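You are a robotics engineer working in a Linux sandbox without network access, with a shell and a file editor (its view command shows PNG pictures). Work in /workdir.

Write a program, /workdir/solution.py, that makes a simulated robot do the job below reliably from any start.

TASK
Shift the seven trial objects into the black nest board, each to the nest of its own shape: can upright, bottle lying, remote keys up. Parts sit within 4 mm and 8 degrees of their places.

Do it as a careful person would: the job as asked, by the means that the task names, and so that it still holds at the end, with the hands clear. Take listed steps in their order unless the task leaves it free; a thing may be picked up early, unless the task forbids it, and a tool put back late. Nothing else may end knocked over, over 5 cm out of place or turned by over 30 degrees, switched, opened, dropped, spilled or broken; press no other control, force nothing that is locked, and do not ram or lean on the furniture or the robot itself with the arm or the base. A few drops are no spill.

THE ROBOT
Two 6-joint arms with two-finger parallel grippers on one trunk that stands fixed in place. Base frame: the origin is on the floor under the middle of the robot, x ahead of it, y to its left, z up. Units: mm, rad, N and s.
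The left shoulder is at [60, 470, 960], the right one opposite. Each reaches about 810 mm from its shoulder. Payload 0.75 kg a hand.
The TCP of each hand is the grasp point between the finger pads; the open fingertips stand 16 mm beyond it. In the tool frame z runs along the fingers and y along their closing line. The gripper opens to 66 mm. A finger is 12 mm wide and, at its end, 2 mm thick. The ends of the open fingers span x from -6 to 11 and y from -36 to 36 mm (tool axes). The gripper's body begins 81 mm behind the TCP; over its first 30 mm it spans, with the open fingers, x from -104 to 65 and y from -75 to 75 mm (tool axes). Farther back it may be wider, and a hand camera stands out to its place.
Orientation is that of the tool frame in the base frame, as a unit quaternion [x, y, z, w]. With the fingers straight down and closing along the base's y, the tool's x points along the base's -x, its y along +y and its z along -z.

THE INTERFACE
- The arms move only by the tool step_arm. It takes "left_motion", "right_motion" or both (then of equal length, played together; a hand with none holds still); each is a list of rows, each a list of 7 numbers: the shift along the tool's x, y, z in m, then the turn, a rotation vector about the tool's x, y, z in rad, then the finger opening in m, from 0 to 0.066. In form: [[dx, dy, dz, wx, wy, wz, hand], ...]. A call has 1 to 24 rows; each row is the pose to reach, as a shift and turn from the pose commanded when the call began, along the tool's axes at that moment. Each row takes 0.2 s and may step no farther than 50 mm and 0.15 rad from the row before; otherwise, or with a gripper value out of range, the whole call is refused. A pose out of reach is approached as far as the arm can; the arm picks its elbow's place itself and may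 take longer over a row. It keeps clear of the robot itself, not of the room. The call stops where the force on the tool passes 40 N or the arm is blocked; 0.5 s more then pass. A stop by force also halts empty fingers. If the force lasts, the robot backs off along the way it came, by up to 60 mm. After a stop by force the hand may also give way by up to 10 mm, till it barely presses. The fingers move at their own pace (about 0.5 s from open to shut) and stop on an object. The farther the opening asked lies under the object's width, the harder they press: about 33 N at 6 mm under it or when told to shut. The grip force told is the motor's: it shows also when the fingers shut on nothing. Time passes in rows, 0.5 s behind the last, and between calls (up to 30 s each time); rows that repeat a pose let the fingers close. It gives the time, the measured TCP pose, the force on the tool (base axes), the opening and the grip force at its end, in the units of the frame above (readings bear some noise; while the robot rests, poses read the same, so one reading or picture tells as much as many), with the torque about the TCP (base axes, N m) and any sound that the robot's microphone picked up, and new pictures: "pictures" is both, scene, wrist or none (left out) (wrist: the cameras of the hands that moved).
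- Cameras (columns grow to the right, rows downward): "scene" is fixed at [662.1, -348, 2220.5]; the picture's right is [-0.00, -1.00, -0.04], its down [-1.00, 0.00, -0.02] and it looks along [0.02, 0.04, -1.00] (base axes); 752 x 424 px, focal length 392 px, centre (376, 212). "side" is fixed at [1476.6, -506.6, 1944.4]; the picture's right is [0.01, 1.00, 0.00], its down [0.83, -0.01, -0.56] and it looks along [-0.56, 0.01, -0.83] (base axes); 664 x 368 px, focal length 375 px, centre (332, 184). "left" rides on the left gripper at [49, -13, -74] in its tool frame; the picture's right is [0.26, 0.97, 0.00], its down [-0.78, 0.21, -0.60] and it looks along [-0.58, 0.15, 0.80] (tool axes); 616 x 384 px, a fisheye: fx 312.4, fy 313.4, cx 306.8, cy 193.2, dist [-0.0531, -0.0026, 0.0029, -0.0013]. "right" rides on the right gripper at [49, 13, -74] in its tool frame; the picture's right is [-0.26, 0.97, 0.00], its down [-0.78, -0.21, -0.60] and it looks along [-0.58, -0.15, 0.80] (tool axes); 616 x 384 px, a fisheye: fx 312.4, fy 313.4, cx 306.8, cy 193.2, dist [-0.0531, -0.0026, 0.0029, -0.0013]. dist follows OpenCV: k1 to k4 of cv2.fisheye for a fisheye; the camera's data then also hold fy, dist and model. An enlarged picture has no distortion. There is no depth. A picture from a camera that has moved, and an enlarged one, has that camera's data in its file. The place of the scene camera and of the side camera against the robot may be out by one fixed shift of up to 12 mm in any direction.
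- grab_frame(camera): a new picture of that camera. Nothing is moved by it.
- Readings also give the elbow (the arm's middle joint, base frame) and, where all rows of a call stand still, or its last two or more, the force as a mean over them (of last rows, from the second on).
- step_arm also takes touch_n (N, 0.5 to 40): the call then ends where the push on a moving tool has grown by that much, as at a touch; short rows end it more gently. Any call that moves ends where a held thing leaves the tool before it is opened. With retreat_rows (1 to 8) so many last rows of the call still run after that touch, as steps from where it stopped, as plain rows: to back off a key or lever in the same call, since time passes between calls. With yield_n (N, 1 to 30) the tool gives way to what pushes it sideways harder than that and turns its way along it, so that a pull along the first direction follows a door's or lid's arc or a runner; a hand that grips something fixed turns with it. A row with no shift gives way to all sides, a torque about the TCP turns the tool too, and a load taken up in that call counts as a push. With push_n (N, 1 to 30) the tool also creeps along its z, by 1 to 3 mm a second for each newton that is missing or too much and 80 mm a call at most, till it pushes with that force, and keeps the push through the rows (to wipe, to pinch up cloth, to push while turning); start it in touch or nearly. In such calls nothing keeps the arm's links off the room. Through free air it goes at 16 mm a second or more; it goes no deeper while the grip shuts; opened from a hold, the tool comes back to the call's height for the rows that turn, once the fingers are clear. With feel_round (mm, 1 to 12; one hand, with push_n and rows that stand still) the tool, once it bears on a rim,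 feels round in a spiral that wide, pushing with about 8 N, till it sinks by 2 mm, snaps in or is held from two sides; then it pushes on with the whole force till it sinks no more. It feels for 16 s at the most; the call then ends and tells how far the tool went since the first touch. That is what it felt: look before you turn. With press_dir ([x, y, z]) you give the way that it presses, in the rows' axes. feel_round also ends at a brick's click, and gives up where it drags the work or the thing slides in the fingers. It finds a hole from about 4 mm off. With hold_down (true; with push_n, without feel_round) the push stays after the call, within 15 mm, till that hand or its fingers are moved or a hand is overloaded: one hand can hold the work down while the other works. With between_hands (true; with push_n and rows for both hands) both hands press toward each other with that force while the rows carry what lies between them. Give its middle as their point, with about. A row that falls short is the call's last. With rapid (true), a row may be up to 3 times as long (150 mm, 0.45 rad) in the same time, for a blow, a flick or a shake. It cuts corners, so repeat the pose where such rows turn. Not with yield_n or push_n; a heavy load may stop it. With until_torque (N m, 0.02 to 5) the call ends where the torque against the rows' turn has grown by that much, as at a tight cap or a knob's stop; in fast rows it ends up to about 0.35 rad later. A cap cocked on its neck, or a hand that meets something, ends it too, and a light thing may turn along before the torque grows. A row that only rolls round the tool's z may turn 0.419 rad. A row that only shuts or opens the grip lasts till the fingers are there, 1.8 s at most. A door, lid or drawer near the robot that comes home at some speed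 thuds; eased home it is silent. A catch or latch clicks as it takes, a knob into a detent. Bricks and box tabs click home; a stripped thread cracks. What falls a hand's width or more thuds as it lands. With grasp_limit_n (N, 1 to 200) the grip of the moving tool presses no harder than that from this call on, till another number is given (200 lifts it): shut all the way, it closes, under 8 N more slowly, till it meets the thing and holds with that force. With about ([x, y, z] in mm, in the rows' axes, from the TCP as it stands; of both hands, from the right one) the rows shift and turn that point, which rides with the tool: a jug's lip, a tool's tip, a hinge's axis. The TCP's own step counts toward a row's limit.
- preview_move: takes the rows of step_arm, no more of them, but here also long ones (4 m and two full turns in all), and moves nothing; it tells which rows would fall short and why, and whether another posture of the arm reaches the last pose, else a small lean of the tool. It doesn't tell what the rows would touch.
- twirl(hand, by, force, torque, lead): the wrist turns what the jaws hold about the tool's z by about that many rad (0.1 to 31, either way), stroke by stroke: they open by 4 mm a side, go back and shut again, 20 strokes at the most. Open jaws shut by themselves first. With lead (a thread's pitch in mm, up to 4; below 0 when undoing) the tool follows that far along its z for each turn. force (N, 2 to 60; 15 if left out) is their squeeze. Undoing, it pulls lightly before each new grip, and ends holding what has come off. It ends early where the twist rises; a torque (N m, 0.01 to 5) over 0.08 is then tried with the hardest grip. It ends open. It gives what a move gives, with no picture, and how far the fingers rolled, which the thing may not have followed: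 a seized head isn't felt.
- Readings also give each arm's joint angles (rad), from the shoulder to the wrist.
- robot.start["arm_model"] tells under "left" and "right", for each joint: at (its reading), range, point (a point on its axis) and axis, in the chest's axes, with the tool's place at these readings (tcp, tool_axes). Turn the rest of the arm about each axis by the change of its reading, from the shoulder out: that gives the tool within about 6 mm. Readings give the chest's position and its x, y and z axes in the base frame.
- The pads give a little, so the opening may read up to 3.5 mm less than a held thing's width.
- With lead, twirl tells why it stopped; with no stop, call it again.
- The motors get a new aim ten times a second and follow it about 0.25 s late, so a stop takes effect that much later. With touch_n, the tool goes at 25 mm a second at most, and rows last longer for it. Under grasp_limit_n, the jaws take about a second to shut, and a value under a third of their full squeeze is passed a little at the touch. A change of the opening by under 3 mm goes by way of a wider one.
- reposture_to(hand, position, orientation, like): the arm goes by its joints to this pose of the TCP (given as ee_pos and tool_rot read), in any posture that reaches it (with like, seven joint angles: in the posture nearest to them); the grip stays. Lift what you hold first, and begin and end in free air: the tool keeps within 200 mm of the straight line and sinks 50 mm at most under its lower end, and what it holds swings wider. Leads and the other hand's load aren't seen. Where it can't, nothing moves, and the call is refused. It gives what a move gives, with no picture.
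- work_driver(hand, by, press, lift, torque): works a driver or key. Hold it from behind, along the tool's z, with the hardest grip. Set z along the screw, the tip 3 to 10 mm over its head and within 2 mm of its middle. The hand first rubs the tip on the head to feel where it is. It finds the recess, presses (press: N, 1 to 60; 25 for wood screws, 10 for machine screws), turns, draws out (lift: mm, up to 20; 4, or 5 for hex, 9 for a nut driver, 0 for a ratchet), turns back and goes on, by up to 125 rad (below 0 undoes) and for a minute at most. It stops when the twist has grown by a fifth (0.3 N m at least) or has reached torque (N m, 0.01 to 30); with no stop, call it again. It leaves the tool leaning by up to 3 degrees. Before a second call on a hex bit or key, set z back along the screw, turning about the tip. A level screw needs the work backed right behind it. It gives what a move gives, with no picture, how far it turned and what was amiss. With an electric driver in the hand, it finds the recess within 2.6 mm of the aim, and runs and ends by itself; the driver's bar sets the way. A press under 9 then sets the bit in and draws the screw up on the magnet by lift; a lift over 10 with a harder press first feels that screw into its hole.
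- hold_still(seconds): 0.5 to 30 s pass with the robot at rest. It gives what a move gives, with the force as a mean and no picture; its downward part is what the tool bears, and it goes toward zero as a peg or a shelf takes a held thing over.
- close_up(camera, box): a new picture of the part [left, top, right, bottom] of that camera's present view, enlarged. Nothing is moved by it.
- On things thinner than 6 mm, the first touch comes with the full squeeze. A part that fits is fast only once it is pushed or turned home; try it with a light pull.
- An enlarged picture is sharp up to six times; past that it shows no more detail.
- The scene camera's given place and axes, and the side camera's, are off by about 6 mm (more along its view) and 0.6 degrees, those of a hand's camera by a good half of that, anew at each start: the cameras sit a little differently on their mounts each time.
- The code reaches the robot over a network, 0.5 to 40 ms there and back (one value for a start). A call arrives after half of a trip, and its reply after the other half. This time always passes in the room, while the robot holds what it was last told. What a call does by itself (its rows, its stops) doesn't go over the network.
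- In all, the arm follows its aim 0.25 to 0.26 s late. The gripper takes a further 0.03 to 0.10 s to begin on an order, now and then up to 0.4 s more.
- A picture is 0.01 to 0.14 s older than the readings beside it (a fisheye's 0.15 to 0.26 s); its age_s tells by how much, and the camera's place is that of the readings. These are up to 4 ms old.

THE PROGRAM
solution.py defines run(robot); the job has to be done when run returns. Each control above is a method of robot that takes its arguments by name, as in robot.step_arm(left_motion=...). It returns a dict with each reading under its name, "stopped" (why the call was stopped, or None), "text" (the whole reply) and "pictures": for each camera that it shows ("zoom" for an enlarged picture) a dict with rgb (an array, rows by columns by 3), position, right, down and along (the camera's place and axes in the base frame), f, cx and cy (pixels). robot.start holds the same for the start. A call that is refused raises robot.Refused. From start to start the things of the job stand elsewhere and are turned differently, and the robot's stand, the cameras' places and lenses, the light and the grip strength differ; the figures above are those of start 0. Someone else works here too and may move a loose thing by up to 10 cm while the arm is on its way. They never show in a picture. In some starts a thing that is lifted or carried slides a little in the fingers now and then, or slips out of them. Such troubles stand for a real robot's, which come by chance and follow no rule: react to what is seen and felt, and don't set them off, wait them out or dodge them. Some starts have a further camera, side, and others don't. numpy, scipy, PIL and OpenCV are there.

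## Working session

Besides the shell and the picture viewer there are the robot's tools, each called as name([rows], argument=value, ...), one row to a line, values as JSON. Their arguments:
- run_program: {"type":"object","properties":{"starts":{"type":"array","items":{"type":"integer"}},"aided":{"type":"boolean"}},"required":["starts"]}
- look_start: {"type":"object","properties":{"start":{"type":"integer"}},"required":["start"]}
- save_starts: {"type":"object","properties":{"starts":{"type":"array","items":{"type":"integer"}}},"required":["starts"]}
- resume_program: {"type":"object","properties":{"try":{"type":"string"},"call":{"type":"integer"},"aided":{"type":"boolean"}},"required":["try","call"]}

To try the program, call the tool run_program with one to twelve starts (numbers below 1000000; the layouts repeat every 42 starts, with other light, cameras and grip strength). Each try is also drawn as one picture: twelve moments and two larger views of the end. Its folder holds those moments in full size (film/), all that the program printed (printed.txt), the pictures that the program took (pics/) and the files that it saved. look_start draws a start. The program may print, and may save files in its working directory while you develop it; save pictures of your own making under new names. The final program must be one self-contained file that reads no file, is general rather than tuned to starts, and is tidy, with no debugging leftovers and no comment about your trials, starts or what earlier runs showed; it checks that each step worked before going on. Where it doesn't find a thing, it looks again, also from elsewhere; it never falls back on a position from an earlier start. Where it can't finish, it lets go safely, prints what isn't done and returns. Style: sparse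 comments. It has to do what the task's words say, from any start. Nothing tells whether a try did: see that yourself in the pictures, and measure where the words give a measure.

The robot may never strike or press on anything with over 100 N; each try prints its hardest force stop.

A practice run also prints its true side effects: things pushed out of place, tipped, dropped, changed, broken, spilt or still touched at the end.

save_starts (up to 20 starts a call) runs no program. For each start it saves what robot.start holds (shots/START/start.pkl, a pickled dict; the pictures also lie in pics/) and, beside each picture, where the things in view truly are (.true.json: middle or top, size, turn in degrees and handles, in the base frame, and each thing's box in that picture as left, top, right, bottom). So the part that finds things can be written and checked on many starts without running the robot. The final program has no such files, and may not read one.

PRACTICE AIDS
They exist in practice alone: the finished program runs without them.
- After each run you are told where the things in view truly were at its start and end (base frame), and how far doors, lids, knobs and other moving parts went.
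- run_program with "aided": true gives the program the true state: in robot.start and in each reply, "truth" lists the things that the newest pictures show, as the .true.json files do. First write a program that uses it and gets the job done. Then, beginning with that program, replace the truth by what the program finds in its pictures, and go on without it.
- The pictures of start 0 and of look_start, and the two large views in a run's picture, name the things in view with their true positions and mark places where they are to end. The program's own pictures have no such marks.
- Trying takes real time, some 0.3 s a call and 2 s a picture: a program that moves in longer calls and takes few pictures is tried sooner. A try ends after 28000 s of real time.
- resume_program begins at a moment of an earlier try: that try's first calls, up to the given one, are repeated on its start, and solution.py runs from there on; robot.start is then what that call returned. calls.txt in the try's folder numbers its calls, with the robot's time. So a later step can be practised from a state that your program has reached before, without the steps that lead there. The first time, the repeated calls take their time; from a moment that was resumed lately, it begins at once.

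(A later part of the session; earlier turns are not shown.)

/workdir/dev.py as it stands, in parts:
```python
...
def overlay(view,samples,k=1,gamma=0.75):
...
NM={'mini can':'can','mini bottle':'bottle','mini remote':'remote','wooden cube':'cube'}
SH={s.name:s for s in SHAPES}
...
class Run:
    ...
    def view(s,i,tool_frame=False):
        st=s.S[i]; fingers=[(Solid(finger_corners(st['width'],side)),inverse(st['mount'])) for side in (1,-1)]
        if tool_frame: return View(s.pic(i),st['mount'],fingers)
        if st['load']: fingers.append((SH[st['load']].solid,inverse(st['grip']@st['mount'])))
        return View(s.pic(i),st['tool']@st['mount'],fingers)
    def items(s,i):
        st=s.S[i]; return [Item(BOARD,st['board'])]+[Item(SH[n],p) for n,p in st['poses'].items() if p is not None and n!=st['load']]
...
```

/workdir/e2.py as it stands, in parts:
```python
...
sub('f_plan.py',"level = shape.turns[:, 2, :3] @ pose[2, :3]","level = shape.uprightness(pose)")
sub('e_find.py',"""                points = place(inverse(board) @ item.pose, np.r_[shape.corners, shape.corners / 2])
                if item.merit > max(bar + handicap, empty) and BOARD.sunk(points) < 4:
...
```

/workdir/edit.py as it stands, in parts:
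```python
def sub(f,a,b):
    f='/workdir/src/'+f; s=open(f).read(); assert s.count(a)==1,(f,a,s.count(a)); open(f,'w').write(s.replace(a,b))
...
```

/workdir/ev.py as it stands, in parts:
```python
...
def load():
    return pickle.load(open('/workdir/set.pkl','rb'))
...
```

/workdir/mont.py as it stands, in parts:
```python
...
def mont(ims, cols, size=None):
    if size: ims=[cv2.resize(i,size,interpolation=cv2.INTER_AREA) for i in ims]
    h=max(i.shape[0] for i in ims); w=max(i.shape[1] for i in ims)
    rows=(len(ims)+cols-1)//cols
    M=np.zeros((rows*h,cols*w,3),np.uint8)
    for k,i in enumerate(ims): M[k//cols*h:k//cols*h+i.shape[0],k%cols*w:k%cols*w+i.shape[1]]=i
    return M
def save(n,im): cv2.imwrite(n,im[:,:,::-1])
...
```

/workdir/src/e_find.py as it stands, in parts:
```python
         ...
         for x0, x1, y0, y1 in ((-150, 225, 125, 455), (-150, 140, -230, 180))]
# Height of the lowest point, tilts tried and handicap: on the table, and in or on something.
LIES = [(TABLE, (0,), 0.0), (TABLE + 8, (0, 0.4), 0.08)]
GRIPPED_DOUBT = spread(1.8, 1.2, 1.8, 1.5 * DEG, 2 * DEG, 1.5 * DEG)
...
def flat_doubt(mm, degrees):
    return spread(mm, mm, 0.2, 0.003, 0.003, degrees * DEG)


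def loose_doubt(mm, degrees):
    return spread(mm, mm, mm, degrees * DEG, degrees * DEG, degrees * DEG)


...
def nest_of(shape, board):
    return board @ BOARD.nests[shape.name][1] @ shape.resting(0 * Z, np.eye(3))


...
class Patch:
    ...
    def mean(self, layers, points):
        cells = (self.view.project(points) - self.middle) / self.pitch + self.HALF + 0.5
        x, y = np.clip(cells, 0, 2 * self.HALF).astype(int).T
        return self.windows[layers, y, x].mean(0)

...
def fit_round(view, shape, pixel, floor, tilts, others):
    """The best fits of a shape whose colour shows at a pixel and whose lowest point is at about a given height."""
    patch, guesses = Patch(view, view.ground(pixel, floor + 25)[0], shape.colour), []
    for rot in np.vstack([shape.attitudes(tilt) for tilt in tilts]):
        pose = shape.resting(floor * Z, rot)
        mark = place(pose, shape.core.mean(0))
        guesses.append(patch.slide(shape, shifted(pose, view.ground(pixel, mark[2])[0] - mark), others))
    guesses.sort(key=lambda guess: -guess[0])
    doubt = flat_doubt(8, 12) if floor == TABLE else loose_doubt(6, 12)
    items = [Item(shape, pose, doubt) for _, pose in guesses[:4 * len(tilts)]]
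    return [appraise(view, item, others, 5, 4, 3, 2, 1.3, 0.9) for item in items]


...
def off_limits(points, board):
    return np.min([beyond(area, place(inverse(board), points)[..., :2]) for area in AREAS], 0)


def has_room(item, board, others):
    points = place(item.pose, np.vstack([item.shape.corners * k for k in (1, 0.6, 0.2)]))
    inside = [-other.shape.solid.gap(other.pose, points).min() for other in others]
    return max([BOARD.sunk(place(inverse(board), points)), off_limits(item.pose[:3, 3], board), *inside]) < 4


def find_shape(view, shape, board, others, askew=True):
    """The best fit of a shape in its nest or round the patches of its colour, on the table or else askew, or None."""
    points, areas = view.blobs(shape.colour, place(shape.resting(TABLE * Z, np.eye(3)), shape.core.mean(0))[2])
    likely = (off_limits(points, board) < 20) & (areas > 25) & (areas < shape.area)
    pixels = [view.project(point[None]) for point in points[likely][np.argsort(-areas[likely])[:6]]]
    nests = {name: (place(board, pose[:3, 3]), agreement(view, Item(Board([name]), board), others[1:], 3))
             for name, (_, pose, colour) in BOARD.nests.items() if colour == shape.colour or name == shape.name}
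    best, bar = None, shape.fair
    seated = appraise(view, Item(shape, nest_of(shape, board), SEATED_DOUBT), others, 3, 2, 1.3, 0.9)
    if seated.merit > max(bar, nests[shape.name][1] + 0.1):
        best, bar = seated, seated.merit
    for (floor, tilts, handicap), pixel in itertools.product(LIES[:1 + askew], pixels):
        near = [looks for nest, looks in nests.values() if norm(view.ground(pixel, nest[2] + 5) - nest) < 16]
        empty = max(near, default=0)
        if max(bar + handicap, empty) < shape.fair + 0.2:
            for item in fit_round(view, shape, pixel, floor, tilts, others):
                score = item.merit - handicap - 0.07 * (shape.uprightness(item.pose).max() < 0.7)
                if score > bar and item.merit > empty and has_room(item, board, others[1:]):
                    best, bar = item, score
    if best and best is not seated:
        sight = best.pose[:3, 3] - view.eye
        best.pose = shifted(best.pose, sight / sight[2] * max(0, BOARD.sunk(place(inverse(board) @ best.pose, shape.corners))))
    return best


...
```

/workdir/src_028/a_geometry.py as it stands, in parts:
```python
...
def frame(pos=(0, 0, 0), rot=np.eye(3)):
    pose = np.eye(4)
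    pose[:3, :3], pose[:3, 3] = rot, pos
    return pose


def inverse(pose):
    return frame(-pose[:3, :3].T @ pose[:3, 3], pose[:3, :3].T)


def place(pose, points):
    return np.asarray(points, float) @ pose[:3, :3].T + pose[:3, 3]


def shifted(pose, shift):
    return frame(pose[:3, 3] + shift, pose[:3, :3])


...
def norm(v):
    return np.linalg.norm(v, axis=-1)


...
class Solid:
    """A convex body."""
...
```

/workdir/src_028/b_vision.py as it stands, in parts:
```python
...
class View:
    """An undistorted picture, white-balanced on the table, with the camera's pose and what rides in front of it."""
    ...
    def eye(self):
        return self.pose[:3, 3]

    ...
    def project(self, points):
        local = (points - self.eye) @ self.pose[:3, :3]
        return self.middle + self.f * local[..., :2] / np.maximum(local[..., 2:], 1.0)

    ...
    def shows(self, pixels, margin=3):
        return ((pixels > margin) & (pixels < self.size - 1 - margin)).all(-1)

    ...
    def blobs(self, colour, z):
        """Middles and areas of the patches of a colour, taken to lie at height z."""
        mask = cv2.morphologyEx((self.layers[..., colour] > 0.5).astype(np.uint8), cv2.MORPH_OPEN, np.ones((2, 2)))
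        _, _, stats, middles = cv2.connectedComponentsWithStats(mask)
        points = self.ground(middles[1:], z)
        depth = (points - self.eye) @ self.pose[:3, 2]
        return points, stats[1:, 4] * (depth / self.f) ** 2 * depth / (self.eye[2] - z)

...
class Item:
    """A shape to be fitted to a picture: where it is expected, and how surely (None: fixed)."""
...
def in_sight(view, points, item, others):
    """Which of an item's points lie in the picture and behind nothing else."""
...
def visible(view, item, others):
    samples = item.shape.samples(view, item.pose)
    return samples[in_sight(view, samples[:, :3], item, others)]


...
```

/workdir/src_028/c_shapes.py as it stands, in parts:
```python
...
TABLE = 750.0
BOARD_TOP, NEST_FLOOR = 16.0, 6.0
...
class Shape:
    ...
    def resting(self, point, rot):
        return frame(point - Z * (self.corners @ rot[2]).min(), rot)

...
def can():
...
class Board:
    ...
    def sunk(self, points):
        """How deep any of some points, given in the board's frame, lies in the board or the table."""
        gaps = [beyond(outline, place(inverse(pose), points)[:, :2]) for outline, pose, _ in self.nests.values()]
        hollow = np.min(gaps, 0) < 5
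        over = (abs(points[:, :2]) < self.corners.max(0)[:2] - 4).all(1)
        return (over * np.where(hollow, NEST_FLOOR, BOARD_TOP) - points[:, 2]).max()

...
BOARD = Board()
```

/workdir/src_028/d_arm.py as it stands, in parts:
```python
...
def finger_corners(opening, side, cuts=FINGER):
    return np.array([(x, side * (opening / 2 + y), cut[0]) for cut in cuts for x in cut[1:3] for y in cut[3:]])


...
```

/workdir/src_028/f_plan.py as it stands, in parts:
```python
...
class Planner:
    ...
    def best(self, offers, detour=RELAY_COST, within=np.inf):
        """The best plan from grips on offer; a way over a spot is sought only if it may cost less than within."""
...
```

View /workdir/v/a.png

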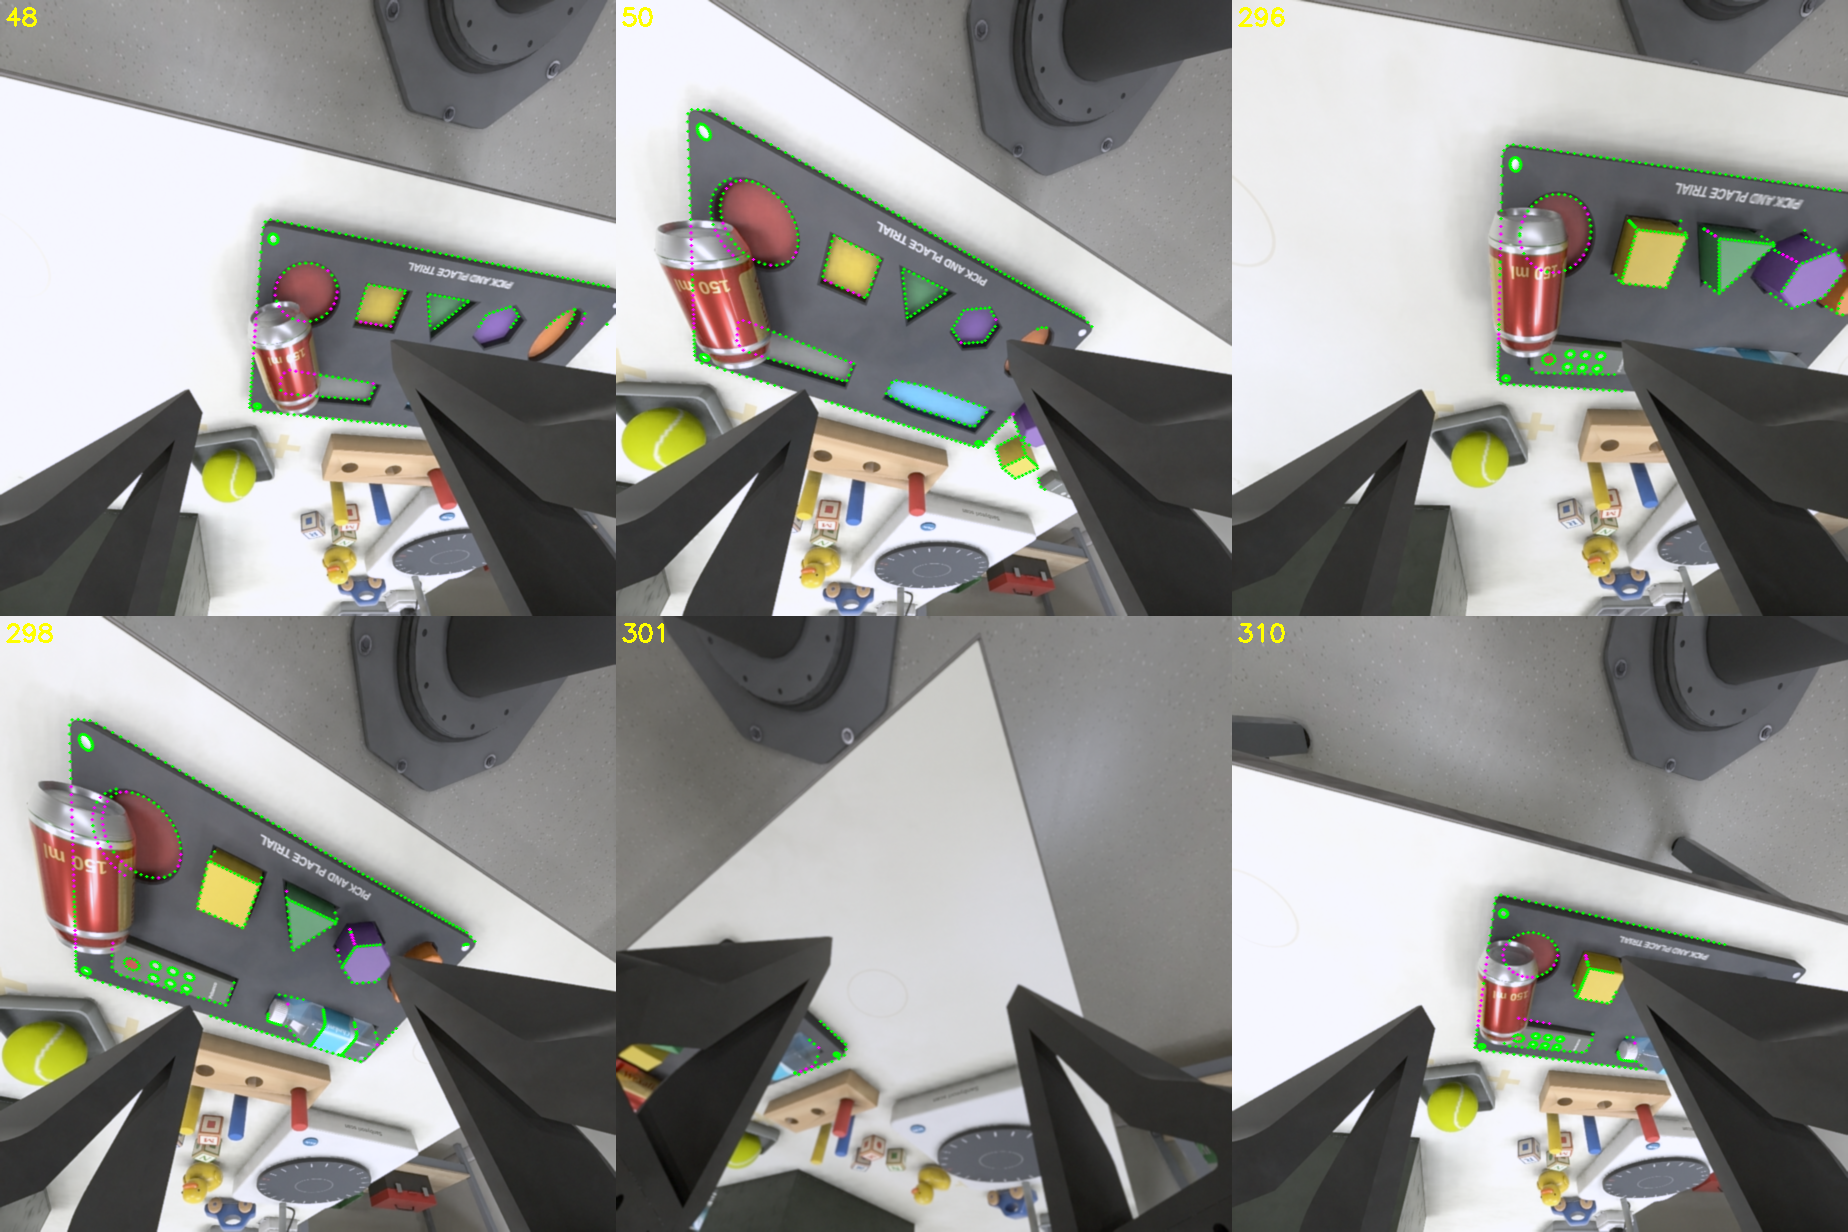

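```bash
cd /workdir && cat > t10.py <<'E'
from dev import *
r=Run('028_start70'); can=SH['can']; ims=[]
for i in (48,296,298,310,319):
    v=r.view(i); its=r.items(i); st=r.S[i]; board=st['board']
    others=[m for m in its if m.shape is not can]
    points, areas = v.blobs(can.colour, place(can.resting(TABLE * Z, np.eye(3)), can.core.mean(0))[2])
    likely = (off_limits(points, board) < 20) & (areas > 25) & (areas < can.area)
    print(i,[(v.project(p).round().tolist(),int(a)) for p,a in zip(points[likely],areas[likely])])
    for p in points[likely][np.argsort(-areas[likely])[:4]]:
        for floor,tilts,h in LIES:
            m=max(fit_round(v,can,v.project(p[None]),floor,tilts,others),key=lambda m:m.merit)
            print('   ',v.project(p).round(),floor,round(m.merit,2),place(inverse(board),m.pose[:3,3]),m.pose[:3,2],'sunk %.1f'%BOARD.sunk(place(inverse(board)@m.pose,can.corners)),has_room(m,board,others[1:]))
E
python3 t10.py
```

```text
48 [([309.0, 291.0], 1013), ([291.0, 374.0], 1506), ([302.0, 406.0], 138), ([443.0, 490.0], 1886)]
    [443. 490.] 750.0 0.0 [217.74 191.34  24.65] [ 0.12 -0.99  0.  ] sunk 0.1 True
    [443. 490.] 758.0 0.0 [199.57 177.32  32.65] [ 0.22 -0.98  0.  ] sunk -8.0 True
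    [291. 374.] 750.0 0.75 [  15.92 -121.17   24.69] [0.95 0.31 0.  ] sunk 16.0 False
    [291. 374.] 758.0 0.84 [   6.55 -124.84   36.02] [0.94 0.33 0.04] sunk 5.5 False
    [309. 291.] 750.0 0.52 [  12.43 -124.24   24.72] [-0.92 -0.39 -0.  ] sunk 16.0 False
    [309. 291.] 758.0 0.62 [  10.47 -125.93   28.61] [-0.93 -0.34 -0.1 ] sunk 14.8 False
    [302. 406.] 750.0 0.7 [  21.5  -119.34   24.69] [ 0.95  0.3  -0.  ] sunk 16.0 False
    [302. 406.] 758.0 0.84 [   8.86 -124.6    33.58] [0.94 0.33 0.06] sunk 9.0 False
296 [([339.0, 226.0], 488), ([298.0, 296.0], 1434), ([296.0, 346.0], 212), ([318.0, 360.0], 90)]
    [298. 296.] 750.0 0.67 [ -14.06 -133.77   24.67] [ 1.    0.06 -0.  ] sunk 16.1 False
    [298. 296.] 758.0 0.84 [ -13.62 -134.34   33.19] [0.99 0.04 0.1 ] sunk 8.4 False
    [339. 226.] 750.0 0.57 [ -12.59 -133.58   24.67] [-1.   -0.07  0.  ] sunk 16.1 False
    [339. 226.] 758.0 0.55 [ -16.45 -134.62   31.17] [-1.   -0.05 -0.06] sunk 7.3 False
    [296. 346.] 750.0 0.67 [  -2.35 -133.1    24.71] [ 1.   -0.04  0.  ] sunk 16.0 False
    [296. 346.] 758.0 0.82 [ -13.08 -134.36   32.34] [0.99 0.04 0.11] sunk 9.2 False
    [318. 360.] 750.0 0.65 [  -2.16 -133.11   24.69] [ 1.   -0.05 -0.  ] sunk 16.0 False
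    [318. 360.] 758.0 0.74 [  -7.41 -133.77   32.08] [1.   0.01 0.03] sunk 7.6 False
298 [([151.0, 221.0], 806), ([79.0, 270.0], 1571), ([92.0, 325.0], 230), ([133.0, 349.0], 87), ([300.0, 495.0], 1554)]
    [ 79. 270.] 750.0 0.62 [  -5.56 -142.31   24.7 ] [ 1.    0.02 -0.  ] sunk 16.0 False
    [ 79. 270.] 758.0 0.8 [ -15.05 -136.48   36.26] [1.   0.07 0.05] sunk 4.5 False
    [300. 495.] 750.0 0.41 [246.82  83.08  24.64] [-0.1  1.  -0. ] sunk 0.1 False
    [300. 495.] 758.0 0.4 [224.13  81.53  35.23] [-0.27  0.96  0.01] sunk -10.3 False
    [151. 221.] 750.0 0.34 [ -12.03 -124.22   24.7 ] [-0.97  0.25  0.  ] sunk 16.0 False
    [151. 221.] 758.0 0.36 [ -27.43 -121.02   38.51] [-0.9   0.44  0.04] sunk 3.8 True
    [ 92. 325.] 750.0 0.57 [  -1.35 -138.73   24.69] [ 1.   -0.09 -0.  ] sunk 16.0 False
    [ 92. 325.] 758.0 0.65 [  -8.51 -139.67   28.75] [ 1.    0.04 -0.07] sunk 14.0 False
310 [([309.0, 336.0], 572), ([275.0, 393.0], 1495), ([279.0, 423.0], 176), ([416.0, 509.0], 1958)]
    [416. 509.] 750.0 0.56 [192.38 165.34  24.66] [ 0.36 -0.93  0.  ] sunk 0.0 True
    [416. 509.] 758.0 0.59 [164.29 128.01  42.96] [ 0.89  0.19 -0.41] sunk -6.2 True
    [275. 393.] 750.0 0.81 [  -1.18 -132.62   24.7 ] [ 1. -0. -0.] sunk 16.0 False
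    [275. 393.] 758.0 0.92 [ -11.07 -134.04   33.5 ] [1.   0.05 0.05] sunk 5.9 False
    [309. 336.] 750.0 0.58 [  -5.62 -132.49   24.71] [-1.   -0.02  0.  ] sunk 16.0 False
    [309. 336.] 758.0 0.69 [ -12.5  -134.     30.88] [-1.   -0.06 -0.07] sunk 9.7 False
    [279. 423.] 750.0 0.78 [  -1.26 -132.01   24.7 ] [ 1.   -0.04 -0.  ] sunk 16.0 False
    [279. 423.] 758.0 0.9 [  -9.73 -133.93   32.15] [1.   0.05 0.06] sunk 7.5 False
319 [([211.0, 180.0], 297), ([253.0, 270.0], 1107), ([173.0, 277.0], 118)]
    [253. 270.] 750.0 0.52 [ -34.58 -132.63   24.82] [-1.   -0.06  0.  ] sunk 15.9 False
    [253. 270.] 758.0 0.58 [ -21.44 -136.     32.94] [-1.   -0.06 -0.03] sunk 6.8 False
    [211. 180.] 750.0 0.42 [ -31.2  -132.85   24.7 ] [ 1.    0.04 -0.  ] sunk 16.0 False
    [211. 180.] 758.0 0.53 [ -19.16 -134.28   36.77] [1.   0.04 0.06] sunk 4.2 False
    [173. 277.] 750.0 0.38 [-53.53 -89.68  24.73] [ 0.15 -0.99 -0.  ] sunk 14.1 False
    [173. 277.] 758.0 0.33 [-39.41 -92.62  37.62] [-0.03 -1.   -0.02] sunk -6.3 False
```

```bash
cd /workdir && cat mkset.py t_find.py; ls runs | wc -l; ls runs | sed 's/_start.*//' | sort | uniq -c | tr '\n' ' '; df -h . | tail -1
```

```text
# hand pictures with estimated poses that agree with the truth
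from dev import *
out=[]
for d in sorted(glob.glob('runs/01[4-9]_*')+glob.glob('runs/02*_*')):
    try: r=Run(d.split('/')[1])
    except Exception: continue
    T={}; B=None
    for i,(n,k,rep) in enumerate(r.L):
        if not isinstance(rep,dict): continue
        for t in rep.get('truth') or []: T[NM.get(t['name'],t['name'])]=t
        if B is None and 'peg board' in T: B=np.r_[np.array(T['peg board']['centre'][:2])+[-163.5,-40],750]
        if B is not None and i in r.S and n=='close_up' and k['camera'] in('left','right') and r.S[i]['board'] is not None and T:
            st=r.S[i]
            if i>380: break
            ok={}
            for name,p in st['poses'].items():
                if p is not None and name in T and name!=st['load']:
                    c=place(inverse(st['board']),p[:3,3])+B
                    tol=7.5 if name.startswith('three') else 3.2
                    if norm(c-np.array(T[name]['centre']))<tol: ok[name]=p
            out.append(dict(run=d.split('/')[1],i=i,pic=rep['pictures']['zoom'],st=st,ok=ok))
pickle.dump(out,open('set.pkl','wb')); print(len(out))
from dev import *
ims=[]
def test(tag,z,T,Bt,askew=False):
    t0=time.time(); v=View(z,camera_pose(z)); B,left=find_board(v,spread(8,8,10,.012,.012,.012))
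    if B is None: print(tag,'no board'); return
    its=[Item(BOARD,B)]; out=[]
    for s in SHAPES:
        m=find_shape(v,s,B,its,askew)
        if m:
            its.append(m); d=norm(place(inverse(B),m.pose[:3,3])-(T[s.name]['centre']-Bt))-5.9*s.name.startswith('th') if s.name in T else -9
            out.append('%s %.2f%s %.0f'%(s.name[:3],m.merit,'S' if m.doubt is SEATED_DOUBT else '' if m.doubt[2,2]<1 else '*',d))
        else: out.append(s.name[:3]+' NONE')
    print(tag,' | '.join(out),'%.0fs'%(time.time()-t0))
def scans(f):
    L=pickle.load(open(f,'rb')); T={}
    for i,(n,k,r) in enumerate(L):
        if not isinstance(r,dict): continue
        for t in r.get('truth') or []:
            if t['name']!='can': T[NM.get(t['name'],t['name'])]=t
        if n in('scene','side') or n=='close_up' and k['camera'] in('scene','side'):
            p=r['pictures']['zoom']; p=p if n!='close_up' else dict(p,rgb=cv2.imdecode(p['rgb'],1))
            yield i,(n if n!='close_up' else k['camera']),p,dict(T),np.array(T['peg board']['centre'])*[1,1,0]+[-163.5,-40,750]
if __name__=='__main__':
    for f in sorted(glob.glob('runs/007_*/log.pkl')+glob.glob('runs/01[45]_*/log.pkl')):
        for i,cam,p,T,Bt in scans(f):
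            if ('007' in f or i==3) or ('start64' in f and i in(272,274,275,334,336,337)): test('%s %d %s'%(f[5:-8][-2:],i,cam),p,T,Bt,i>200)
78
      1 002       1 005       1 006       8 007       2 008       2 009       2 010       1 011       1 012       3 013       3 014       6 015       1 016       8 017       4 018      12 019       4 020       1 021       1 022       1 023       1 024       1 025       1 026       4 027       8 028 /dev/vda        252G  8.7G   73G  11% /
```

```bash
cd /workdir && cat > mkastray.py <<'E'
from dev import *
out=[]; neg=[]
rng=np.random.default_rng(0)
for d in sorted(glob.glob('runs/01[4-9]_*')+glob.glob('runs/02*_*')):
    try: r=Run(d.split('/')[1])
    except Exception: continue
    B=None; seen=set()
    for i,(n,k,rep) in enumerate(r.L):
        if not isinstance(rep,dict): continue
        T={NM.get(t['name'],t['name']):t for t in rep.get('truth') or [] if t['name']!='can'}
        if B is None and 'peg board' in T: B=np.r_[np.array(T['peg board']['centre'][:2])+[-163.5,-40],750]
        if B is not None and i in r.S and n=='close_up' and k['camera'] in('left','right') and r.S[i]['board'] is not None and T:
            st=r.S[i]
            if st['load']: continue
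            high=st['tool'][2,3]>910
            for name,s in SH.items():
                e=dict(run=d.split('/')[1],i=i,pic=rep['pictures']['zoom'],st=st,name=name,high=high)
                if name in T:
                    c=np.array(T[name]['centre'])-B; nest=nest_of(s,frame())[:3,3]+(5.9*X if name.startswith('th') else 0)
                    on=abs(c[0])<100 and abs(c[1])<165 and norm(c-nest)>5
                    key=(name,tuple((c/3).round()),tuple((st['tool'][:3,3]/25).round()))
                    if on and key not in seen:
                        seen.add(key); out.append(dict(e,c=c,tilt=T[name].get('tilt')))
                elif high and rng.random()<0.12: neg.append(e)
pickle.dump((out,neg),open('astray.pkl','wb')); print(len(out),len(neg))
import collections
print(collections.Counter((e['run'],e['name'],tuple(e['c'].round()),e['tilt']) for e in out))
E
python3 mkastray.py | sed 's/np.float64//g' | cut -c1-2500
```

```text
833 0
Counter({('028_start70', 'three-sided prism', ((-52.0), (-1.0), (24.0)), 0): 42, ('018_start51', 'can', ((-24.0), (-123.0), (40.0)), 95): 34, ('018_start50', 'can', ((84.0), (0.0), (41.0)), 90): 33, ('025_start107', 'six-sided prism', ((-42.0), (42.0), (37.0)), 0): 33, ('026_start107', 'six-sided prism', ((-42.0), (42.0), (37.0)), 0): 31, ('028_start66', 'three-sided prism', ((-52.0), (0.0), (24.0)), 0): 30, ('028_start70', 'can', ((2.0), (-125.0), (41.0)), 90): 28, ('018_start50', 'three-sided prism', ((-28.0), (17.0), (25.0)), 90): 26, ('019_start92', 'three-sided prism', ((-52.0), (-1.0), (24.0)), 0): 26, ('023_start107', 'six-sided prism', ((-42.0), (42.0), (37.0)), 0): 26, ('024_start107', 'six-sided prism', ((-42.0), (42.0), (37.0)), 0): 26, ('018_start51', 'six-sided prism', ((-68.0), (118.0), (37.0)), 0): 25, ('019_start90',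 'three-sided prism', ((-54.0), (10.0), (24.0)), 0): 25, ('014_start5', 'three-sided prism', ((-52.0), (-2.0), (24.0)), 0): 24, ('028_start47', 'three-sided prism', ((-52.0), (0.0), (24.0)), 0): 24, ('028_start67', 'three-sided prism', ((-54.0), (9.0), (24.0)), 0): 24, ('020_start105', 'three-sided prism', ((-52.0), (8.0), (24.0)), 0): 23, ('019_start103', 'three-sided prism', ((-52.0), (9.0), (24.0)), 0): 22, ('027_start114', 'three-sided prism', ((-54.0), (0.0), (24.0)), 0): 22, ('028_start70', 'can', ((-18.0), (-135.0), (41.0)), 89): 22, ('015_start42', 'three-sided prism', ((-52.0), (9.0), (24.0)), 0): 21, ('017_start71', 'three-sided prism', ((-52.0), (10.0), (24.0)), 0): 21, ('018_start50', 'three-sided prism', ((-2.0), (-4.0), (25.0)), 90): 20, ('028_start68', 'three-sided prism', ((-52.0), (-3.0), (24.0)), 0): 20, ('017_start80', 'three-sided prism', ((-54.0), (7.0), (24.0)), 0): 19, ('017_start45', 'three-sided prism', ((-52.0), (8.0), (24.0)), 0): 18, ('018_start48', 'three-sided prism', ((-52.0), (8.0), (24.0)), 0): 18, ('019_start102', 'three-sided prism', ((-52.0), (0.0), (24.0)), 0): 18, ('018_start51', 'can', ((-28.0), (-112.0), (40.0)), 97): 16, ('019_start98', 'three-sided prism', ((-52.0), (10.0), (24.0)), 0): 15, ('019_start93', 'three-sided prism', ((-52.0), (8.0), (24.0)), 0): 14, ('018_start48', 'three-sided prism', ((-38.0), (30.0), (34.0)), 0): 12, ('018_start51', 'bottle', ((80.0), (138.0), (34.0)), 90): 12, ('019_start101', 'three-sided prism', ((-52.0), (-2.0), (24.0)), 0): 12, ('017_start76', 'three-sided prism', ((-52.0), (-2.0), (24.0)), 0): 9, ('018_start51', 'cube', ((-16.0), (46.0), (33.0)), 90):
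```

```bash
cd /workdir && cat > mkastray.py <<'E'
from dev import *
out=[]; neg=[]
rng=np.random.default_rng(0)
for d in sorted(glob.glob('runs/01[4-9]_*')+glob.glob('runs/02*_*')):
    try: r=Run(d.split('/')[1])
    except Exception: continue
    B=None; seen=set()
    for i,(n,k,rep) in enumerate(r.L):
        if not isinstance(rep,dict): continue
        T={NM.get(t['name'],t['name']):t for t in rep.get('truth') or [] if t['name']!='can'}
        if B is None and 'peg board' in T: B=np.r_[np.array(T['peg board']['centre'][:2])+[-163.5,-40],750]
        if B is not None and i in r.S and n=='close_up' and k['camera'] in('left','right') and r.S[i]['board'] is not None and T:
            st=r.S[i]
            if st['load']: continue
            high=st['tool'][2,3]>910
            if not high: continue
            v=r.view(i)
            for name,s in SH.items():
                e=dict(run=d.split('/')[1],i=i,pic=rep['pictures']['zoom'],st=st,name=name,high=high)
                inview=False
                if name in T:
                    c=np.array(T[name]['centre'])-B; nest=nest_of(s,frame())[:3,3]
                    on=abs(c[0])<100 and abs(c[1])<165 and (norm(c-nest)>8 or abs(c[2]-nest[2])>2)
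                    w=place(st['board'],c[None]); inview=v.shows(v.project(w),-60)[0]
                    key=(name,tuple((c/3).round()),tuple((st['tool'][:3,3]/25).round()))
                    if on and key not in seen and v.shows(v.project(w),25)[0] and in_sight(v,w,None,[])[0]:
                        seen.add(key); out.append(dict(e,c=c,tilt=T[name].get('tilt')))
                if not inview and rng.random()<0.15: neg.append(e)
pickle.dump((out,neg),open('astray.pkl','wb')); print(len(out),len(neg))
import collections
print(collections.Counter((e['run'],e['name'][:5],tuple(int(x) for x in e['c']),e['tilt']) for e in out))
E
python3 mkastray.py | cut -c1-3000
```

```text
94 42
Counter({('028_start70', 'can', (-17, -135, 41), 89): 11, ('018_start50', 'three', (-27, 17, 25), 90): 9, ('025_start107', 'six-s', (-42, 42, 37), 0): 8, ('026_start107', 'six-s', (-42, 42, 37), 0): 8, ('023_start107', 'six-s', (-42, 42, 37), 0): 7, ('018_start50', 'can', (84, 0, 41), 90): 6, ('018_start50', 'three', (-2, -4, 25), 90): 6, ('018_start51', 'six-s', (-67, 118, 37), 0): 6, ('018_start51', 'bottl', (79, 138, 34), 90): 5, ('018_start51', 'can', (-28, -112, 40), 97): 4, ('018_start51', 'cube', (-16, 46, 33), 90): 4, ('024_start107', 'six-s', (-42, 42, 37), 0): 4, ('018_start48', 'three', (-37, 30, 34), 0): 3, ('018_start52', 'six-s', (-15, 100, 37), 0): 3, ('018_start52', 'cube', (-18, 9, 33), 0): 2, ('018_start52', 'three', (0, 129, 34), 0): 2, ('028_start70', 'can', (2, -125, 41), 90): 2, ('017_start74', 'can', (-31, 83, 60), 0): 1, ('018_start50', 'cube', (-46, -116, 27), 19): 1, ('018_start51', 'can', (-24, -123, 40), 95): 1, ('018_start52', 'can', (-6, -5, 60), 0): 1})
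```

```bash
cd /workdir && cat > t_astray.py <<'E'
import sys,os
os.environ['OMP_NUM_THREADS']='1'; os.environ['OPENBLAS_NUM_THREADS']='1'
sys.path.insert(0,'/workdir/'+sys.argv[1]); import e_find
from dev import *
import collections
cv2.setNumThreads(1)
pos,neg=pickle.load(open('astray.pkl','rb')); cnt=collections.Counter(); res=[]; t0=time.time()
def view(e):
    st=e['st']; fingers=[(Solid(finger_corners(st['width'],side)),inverse(st['mount'])) for side in (1,-1)]
    return View(dict(e['pic'],rgb=cv2.imdecode(e['pic']['rgb'],1)),st['tool']@st['mount'],fingers)
for e in pos+neg:
    st=e['st']; s=SH[e['name']]; key=(e['name'],tuple(e.get('c',[e['i']])))
    cnt[key]+=1
    if cnt[key]>4 and 'c' in e: continue
    others=[Item(BOARD,st['board'])]+[Item(SH[n],p) for n,p in st['poses'].items() if p is not None and n!=e['name']]
    m=find_shape(view(e),s,st['board'],others)
    if 'c' in e:
        d=m and place(inverse(st['board']),m.pose[:3,3])-e['c']
        good=m is not None and norm(d)<4+6*s.name.startswith('th')
        res.append('ok' if good else 'none' if m is None else 'off')
        print(e['run'],e['i'],s.name[:5],res[-1],m and '%.2f'%m.merit,d,flush=True)
    else:
        res.append('ghost' if m else 'clear')
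        if m: print('GHOST',e['run'],e['i'],s.name,m.merit,place(inverse(st['board']),m.pose[:3,3]))
print(collections.Counter(res),time.time()-t0)
E
cat > /tmp/e.py <<'E'
import sys; sys.path.insert(0,'/workdir')
from edit import *
sub('e_find.py','''    if best and best is not seated:
        sight = best.pose[:3, 3] - view.eye
        best.pose = shifted(best.pose, sight / sight[2] * max(0, BOARD.sunk(place(inverse(board) @ best.pose, shape.corners))))
''','')
sub('e_find.py','''# Height of the lowest point, tilts tried and handicap: on the table, and in or on something.
LIES = [(TABLE, (0,), 0.0), (TABLE + 8, (0, 0.4), 0.08)]''','''# Height of the lowest point, tilts tried and handicap: on the table, on the board, and in or on something.
LIES = [(TABLE, (0,), 0.0), (TABLE + BOARD_TOP, (0,), 0.04), (TABLE + 8, (0, 0.4), 0.08)]''')
sub('e_find.py','''    doubt = flat_doubt(8, 12) if floor == TABLE else loose_doubt(6, 12)
''','''    doubt = loose_doubt(6, 12) if any(tilts) else flat_doubt(8, 12)
''')
sub('e_find.py','''    return max([BOARD.sunk(place(inverse(board), points)), off_limits(item.pose[:3, 3], board), *inside]) < 4
''','''    sunk = BOARD.sunk(place(inverse(board), points))
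    return max([sunk, off_limits(item.pose[:3, 3], board), *inside]) < 4 and (sunk > -8 or item.doubt[2, 2] > 1)
''')
sub('e_find.py','itertools.product(LIES[:1 + askew], pixels)','itertools.product(LIES if askew else LIES[:1], pixels)')
E
python3 /tmp/e.py; (python3 t_astray.py src_028 > /tmp/a0.txt &  python3 t_astray.py src > /tmp/a1.txt; wait); tail -n 3 /tmp/a0.txt /tmp/a1.txt
```

```text
==> /tmp/a0.txt <==
028_start70 325 can none None None
GHOST 025_start107 164 remote 0.96 [ 50.02 -75.    15.5 ]
Counter({'clear': 41, 'none': 30, 'ok': 17, 'off': 5, 'ghost': 1}) 308.64296865463257

==> /tmp/a1.txt <==
028_start70 325 can ok 0.79 [-1.18  0.25 -0.26]
GHOST 025_start107 164 remote 0.96 [ 50.02 -75.    15.5 ]
Counter({'ok': 44, 'clear': 41, 'none': 7, 'off': 1, 'ghost': 1}) 309.1368293762207
```

```bash
cd /workdir && grep -v ' ok ' /tmp/a1.txt; grep ' ok ' /tmp/a1.txt | awk '{print $3,$5}' | sort | tr '\n' ';'
```

```text
018_start50 64 can none None None
018_start50 321 three none None None
018_start51 82 can none None None
018_start51 190 bottl none None None
018_start51 192 bottl none None None
018_start51 194 bottl none None None
018_start51 201 bottl none None None
023_start107 13 six-s off 0.92 [-1.42 10.9  -4.52]
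GHOST 025_start107 164 remote 0.96 [ 50.02 -75.    15.5 ]
Counter({'ok': 44, 'clear': 41, 'none': 7, 'off': 1, 'ghost': 1}) 309.1368293762207
can 0.62;can 0.69;can 0.70;can 0.75;can 0.79;can 0.79;can 0.80;can 0.80;can 0.80;can 0.81;can 0.82;can 0.83;can 0.88;can 0.89;can 0.96;cube 0.97;cube 0.98;cube 0.98;cube 0.98;cube 1.00;cube 1.00;cube 1.00;six-s 0.77;six-s 0.78;six-s 0.81;six-s 0.82;six-s 0.92;six-s 0.93;six-s 0.94;six-s 0.96;six-s 0.98;six-s 1.00;three 0.84;three 0.92;three 0.93;three 0.94;three 0.94;three 0.94;three 0.94;three 0.96;three 0.96;three 0.97;three 1.00;three 1.00;
```

```bash
cd /workdir && cat > t11.py <<'E'
from dev import *
pos,neg=pickle.load(open('astray.pkl','rb')); ims=[]
def view(e):
    st=e['st']; fingers=[(Solid(finger_corners(st['width'],side)),inverse(st['mount'])) for side in (1,-1)]
    return View(dict(e['pic'],rgb=cv2.imdecode(e['pic']['rgb'],1)),st['tool']@st['mount'],fingers)
want=[('018_start50',64,'can'),('018_start51',82,'can'),('018_start51',190,'bot'),('018_start51',192,'bot'),('018_start51',201,'bot'),('023_start107',13,'six')]
for e in pos:
    if (e['run'],e['i'],e['name'][:3]) not in want: continue
    st=e['st']; s=SH[e['name']]; v=view(e); board=st['board']
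    others=[Item(BOARD,st['board'])]+[Item(SH[n],p) for n,p in st['poses'].items() if p is not None and n!=e['name']]
    points, areas = v.blobs(s.colour, place(s.resting(TABLE * Z, np.eye(3)), s.core.mean(0))[2])
    likely = (off_limits(points, board) < 20) & (areas > 25) & (areas < s.area)
    print(e['run'],e['i'],e['c'],[(v.project(p).round().tolist(),int(a)) for p,a in zip(points[likely],areas[likely])])
    best=None
    for p in points[likely][np.argsort(-areas[likely])[:3]]:
        for floor,tilts,h in LIES[1:]:
            m=max(fit_round(v,s,v.project(p[None]),floor,tilts,others),key=lambda m:m.merit)
            print('   ',v.project(p).round(),floor,round(m.merit,2),round(m.match,2),place(inverse(board),m.pose[:3,3]),'sunk %.1f'%BOARD.sunk(place(inverse(board)@m.pose,s.corners)),has_room(m,board,others[1:]))
            if best is None or m.merit>best.merit: best=m
    ims.append(overlay(v,visible(v,best,others) if best else []))
save('v/a.png',mont(ims,3))
E
python3 t11.py
```

```text
018_start50 64 [84.5  0.  41. ] [([34.0, 276.0], 1362), ([158.0, 400.0], 395), ([412.0, 431.0], 93)]
    [ 34. 276.] 766.0 0.25 0.25 [124.74  22.8   40.66] sunk -3.8 True
    [ 34. 276.] 758.0 0.4 0.4 [65.96 14.13 43.01] sunk 6.1 False
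    [158. 400.] 766.0 0.08 0.4 [192.99 145.05  40.62] sunk -15.9 False
    [158. 400.] 758.0 0.16 0.25 [175.98 147.91  42.36] sunk -5.1 True
    [412. 431.] 766.0 0.38 0.38 [ 67.92 376.92  40.6 ] sunk -15.9 False
    [412. 431.] 758.0 0.45 0.45 [ 63.73 355.54  49.36] sunk -17.3 True
018_start51 82 [ -28.5 -112.    40. ] [([51.0, 139.0], 326), ([28.0, 215.0], 893), ([289.0, 464.0], 1369)]
    [289. 464.] 766.0 0.41 0.41 [219.5   79.21  40.6 ] sunk -15.9 False
    [289. 464.] 758.0 0.47 0.47 [226.06  78.01  36.6 ] sunk -10.8 False
    [ 28. 215.] 766.0 0.33 0.33 [ -13.09 -134.22   40.72] sunk -1.9 True
    [ 28. 215.] 758.0 0.52 0.52 [ -24.19 -123.2    28.63] sunk 13.2 False
    [ 51. 139.] 766.0 0.6 0.6 [ -31.72 -111.79   40.72] sunk -0.0 True
    [ 51. 139.] 758.0 0.3 0.3 [ -28.69 -127.41   48.4 ] sunk -4.1 True
018_start51 190 [ 79.5 138.   34. ] [([248.0, 401.0], 7416)]
    [248. 401.] 766.0 0.48 0.48 [ 76.37 134.71  33.63] sunk 0.0 True
    [248. 401.] 758.0 0.66 0.66 [ 72.97 127.97  40.26] sunk -0.4 True
018_start51 192 [ 79.5 138.   34. ] [([252.0, 268.0], 6775)]
    [252. 268.] 766.0 0.35 0.35 [46.5  98.03 33.63] sunk -10.0 False
    [252. 268.] 758.0 0.55 0.55 [ 49.93 109.69  25.37] sunk 2.9 True
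018_start51 201 [ 79.5 138.   34. ] [([94.0, 253.0], 5852)]
    [ 94. 253.] 766.0 0.31 0.31 [ 70.03 130.27  33.64] sunk 0.0 True
    [ 94. 253.] 758.0 0.48 0.48 [ 69.77 135.3   46.82] sunk 8.3 False
023_start107 13 [-42.5  42.   37. ] [([404.0, 206.0], 2046)]
    [404. 206.] 766.0 0.73 0.73 [-42.73  41.15  36.99] sunk 0.0 True
    [404. 206.] 758.0 1.0 1.0 [-45.36  52.19  26.68] sunk 11.9 False
```

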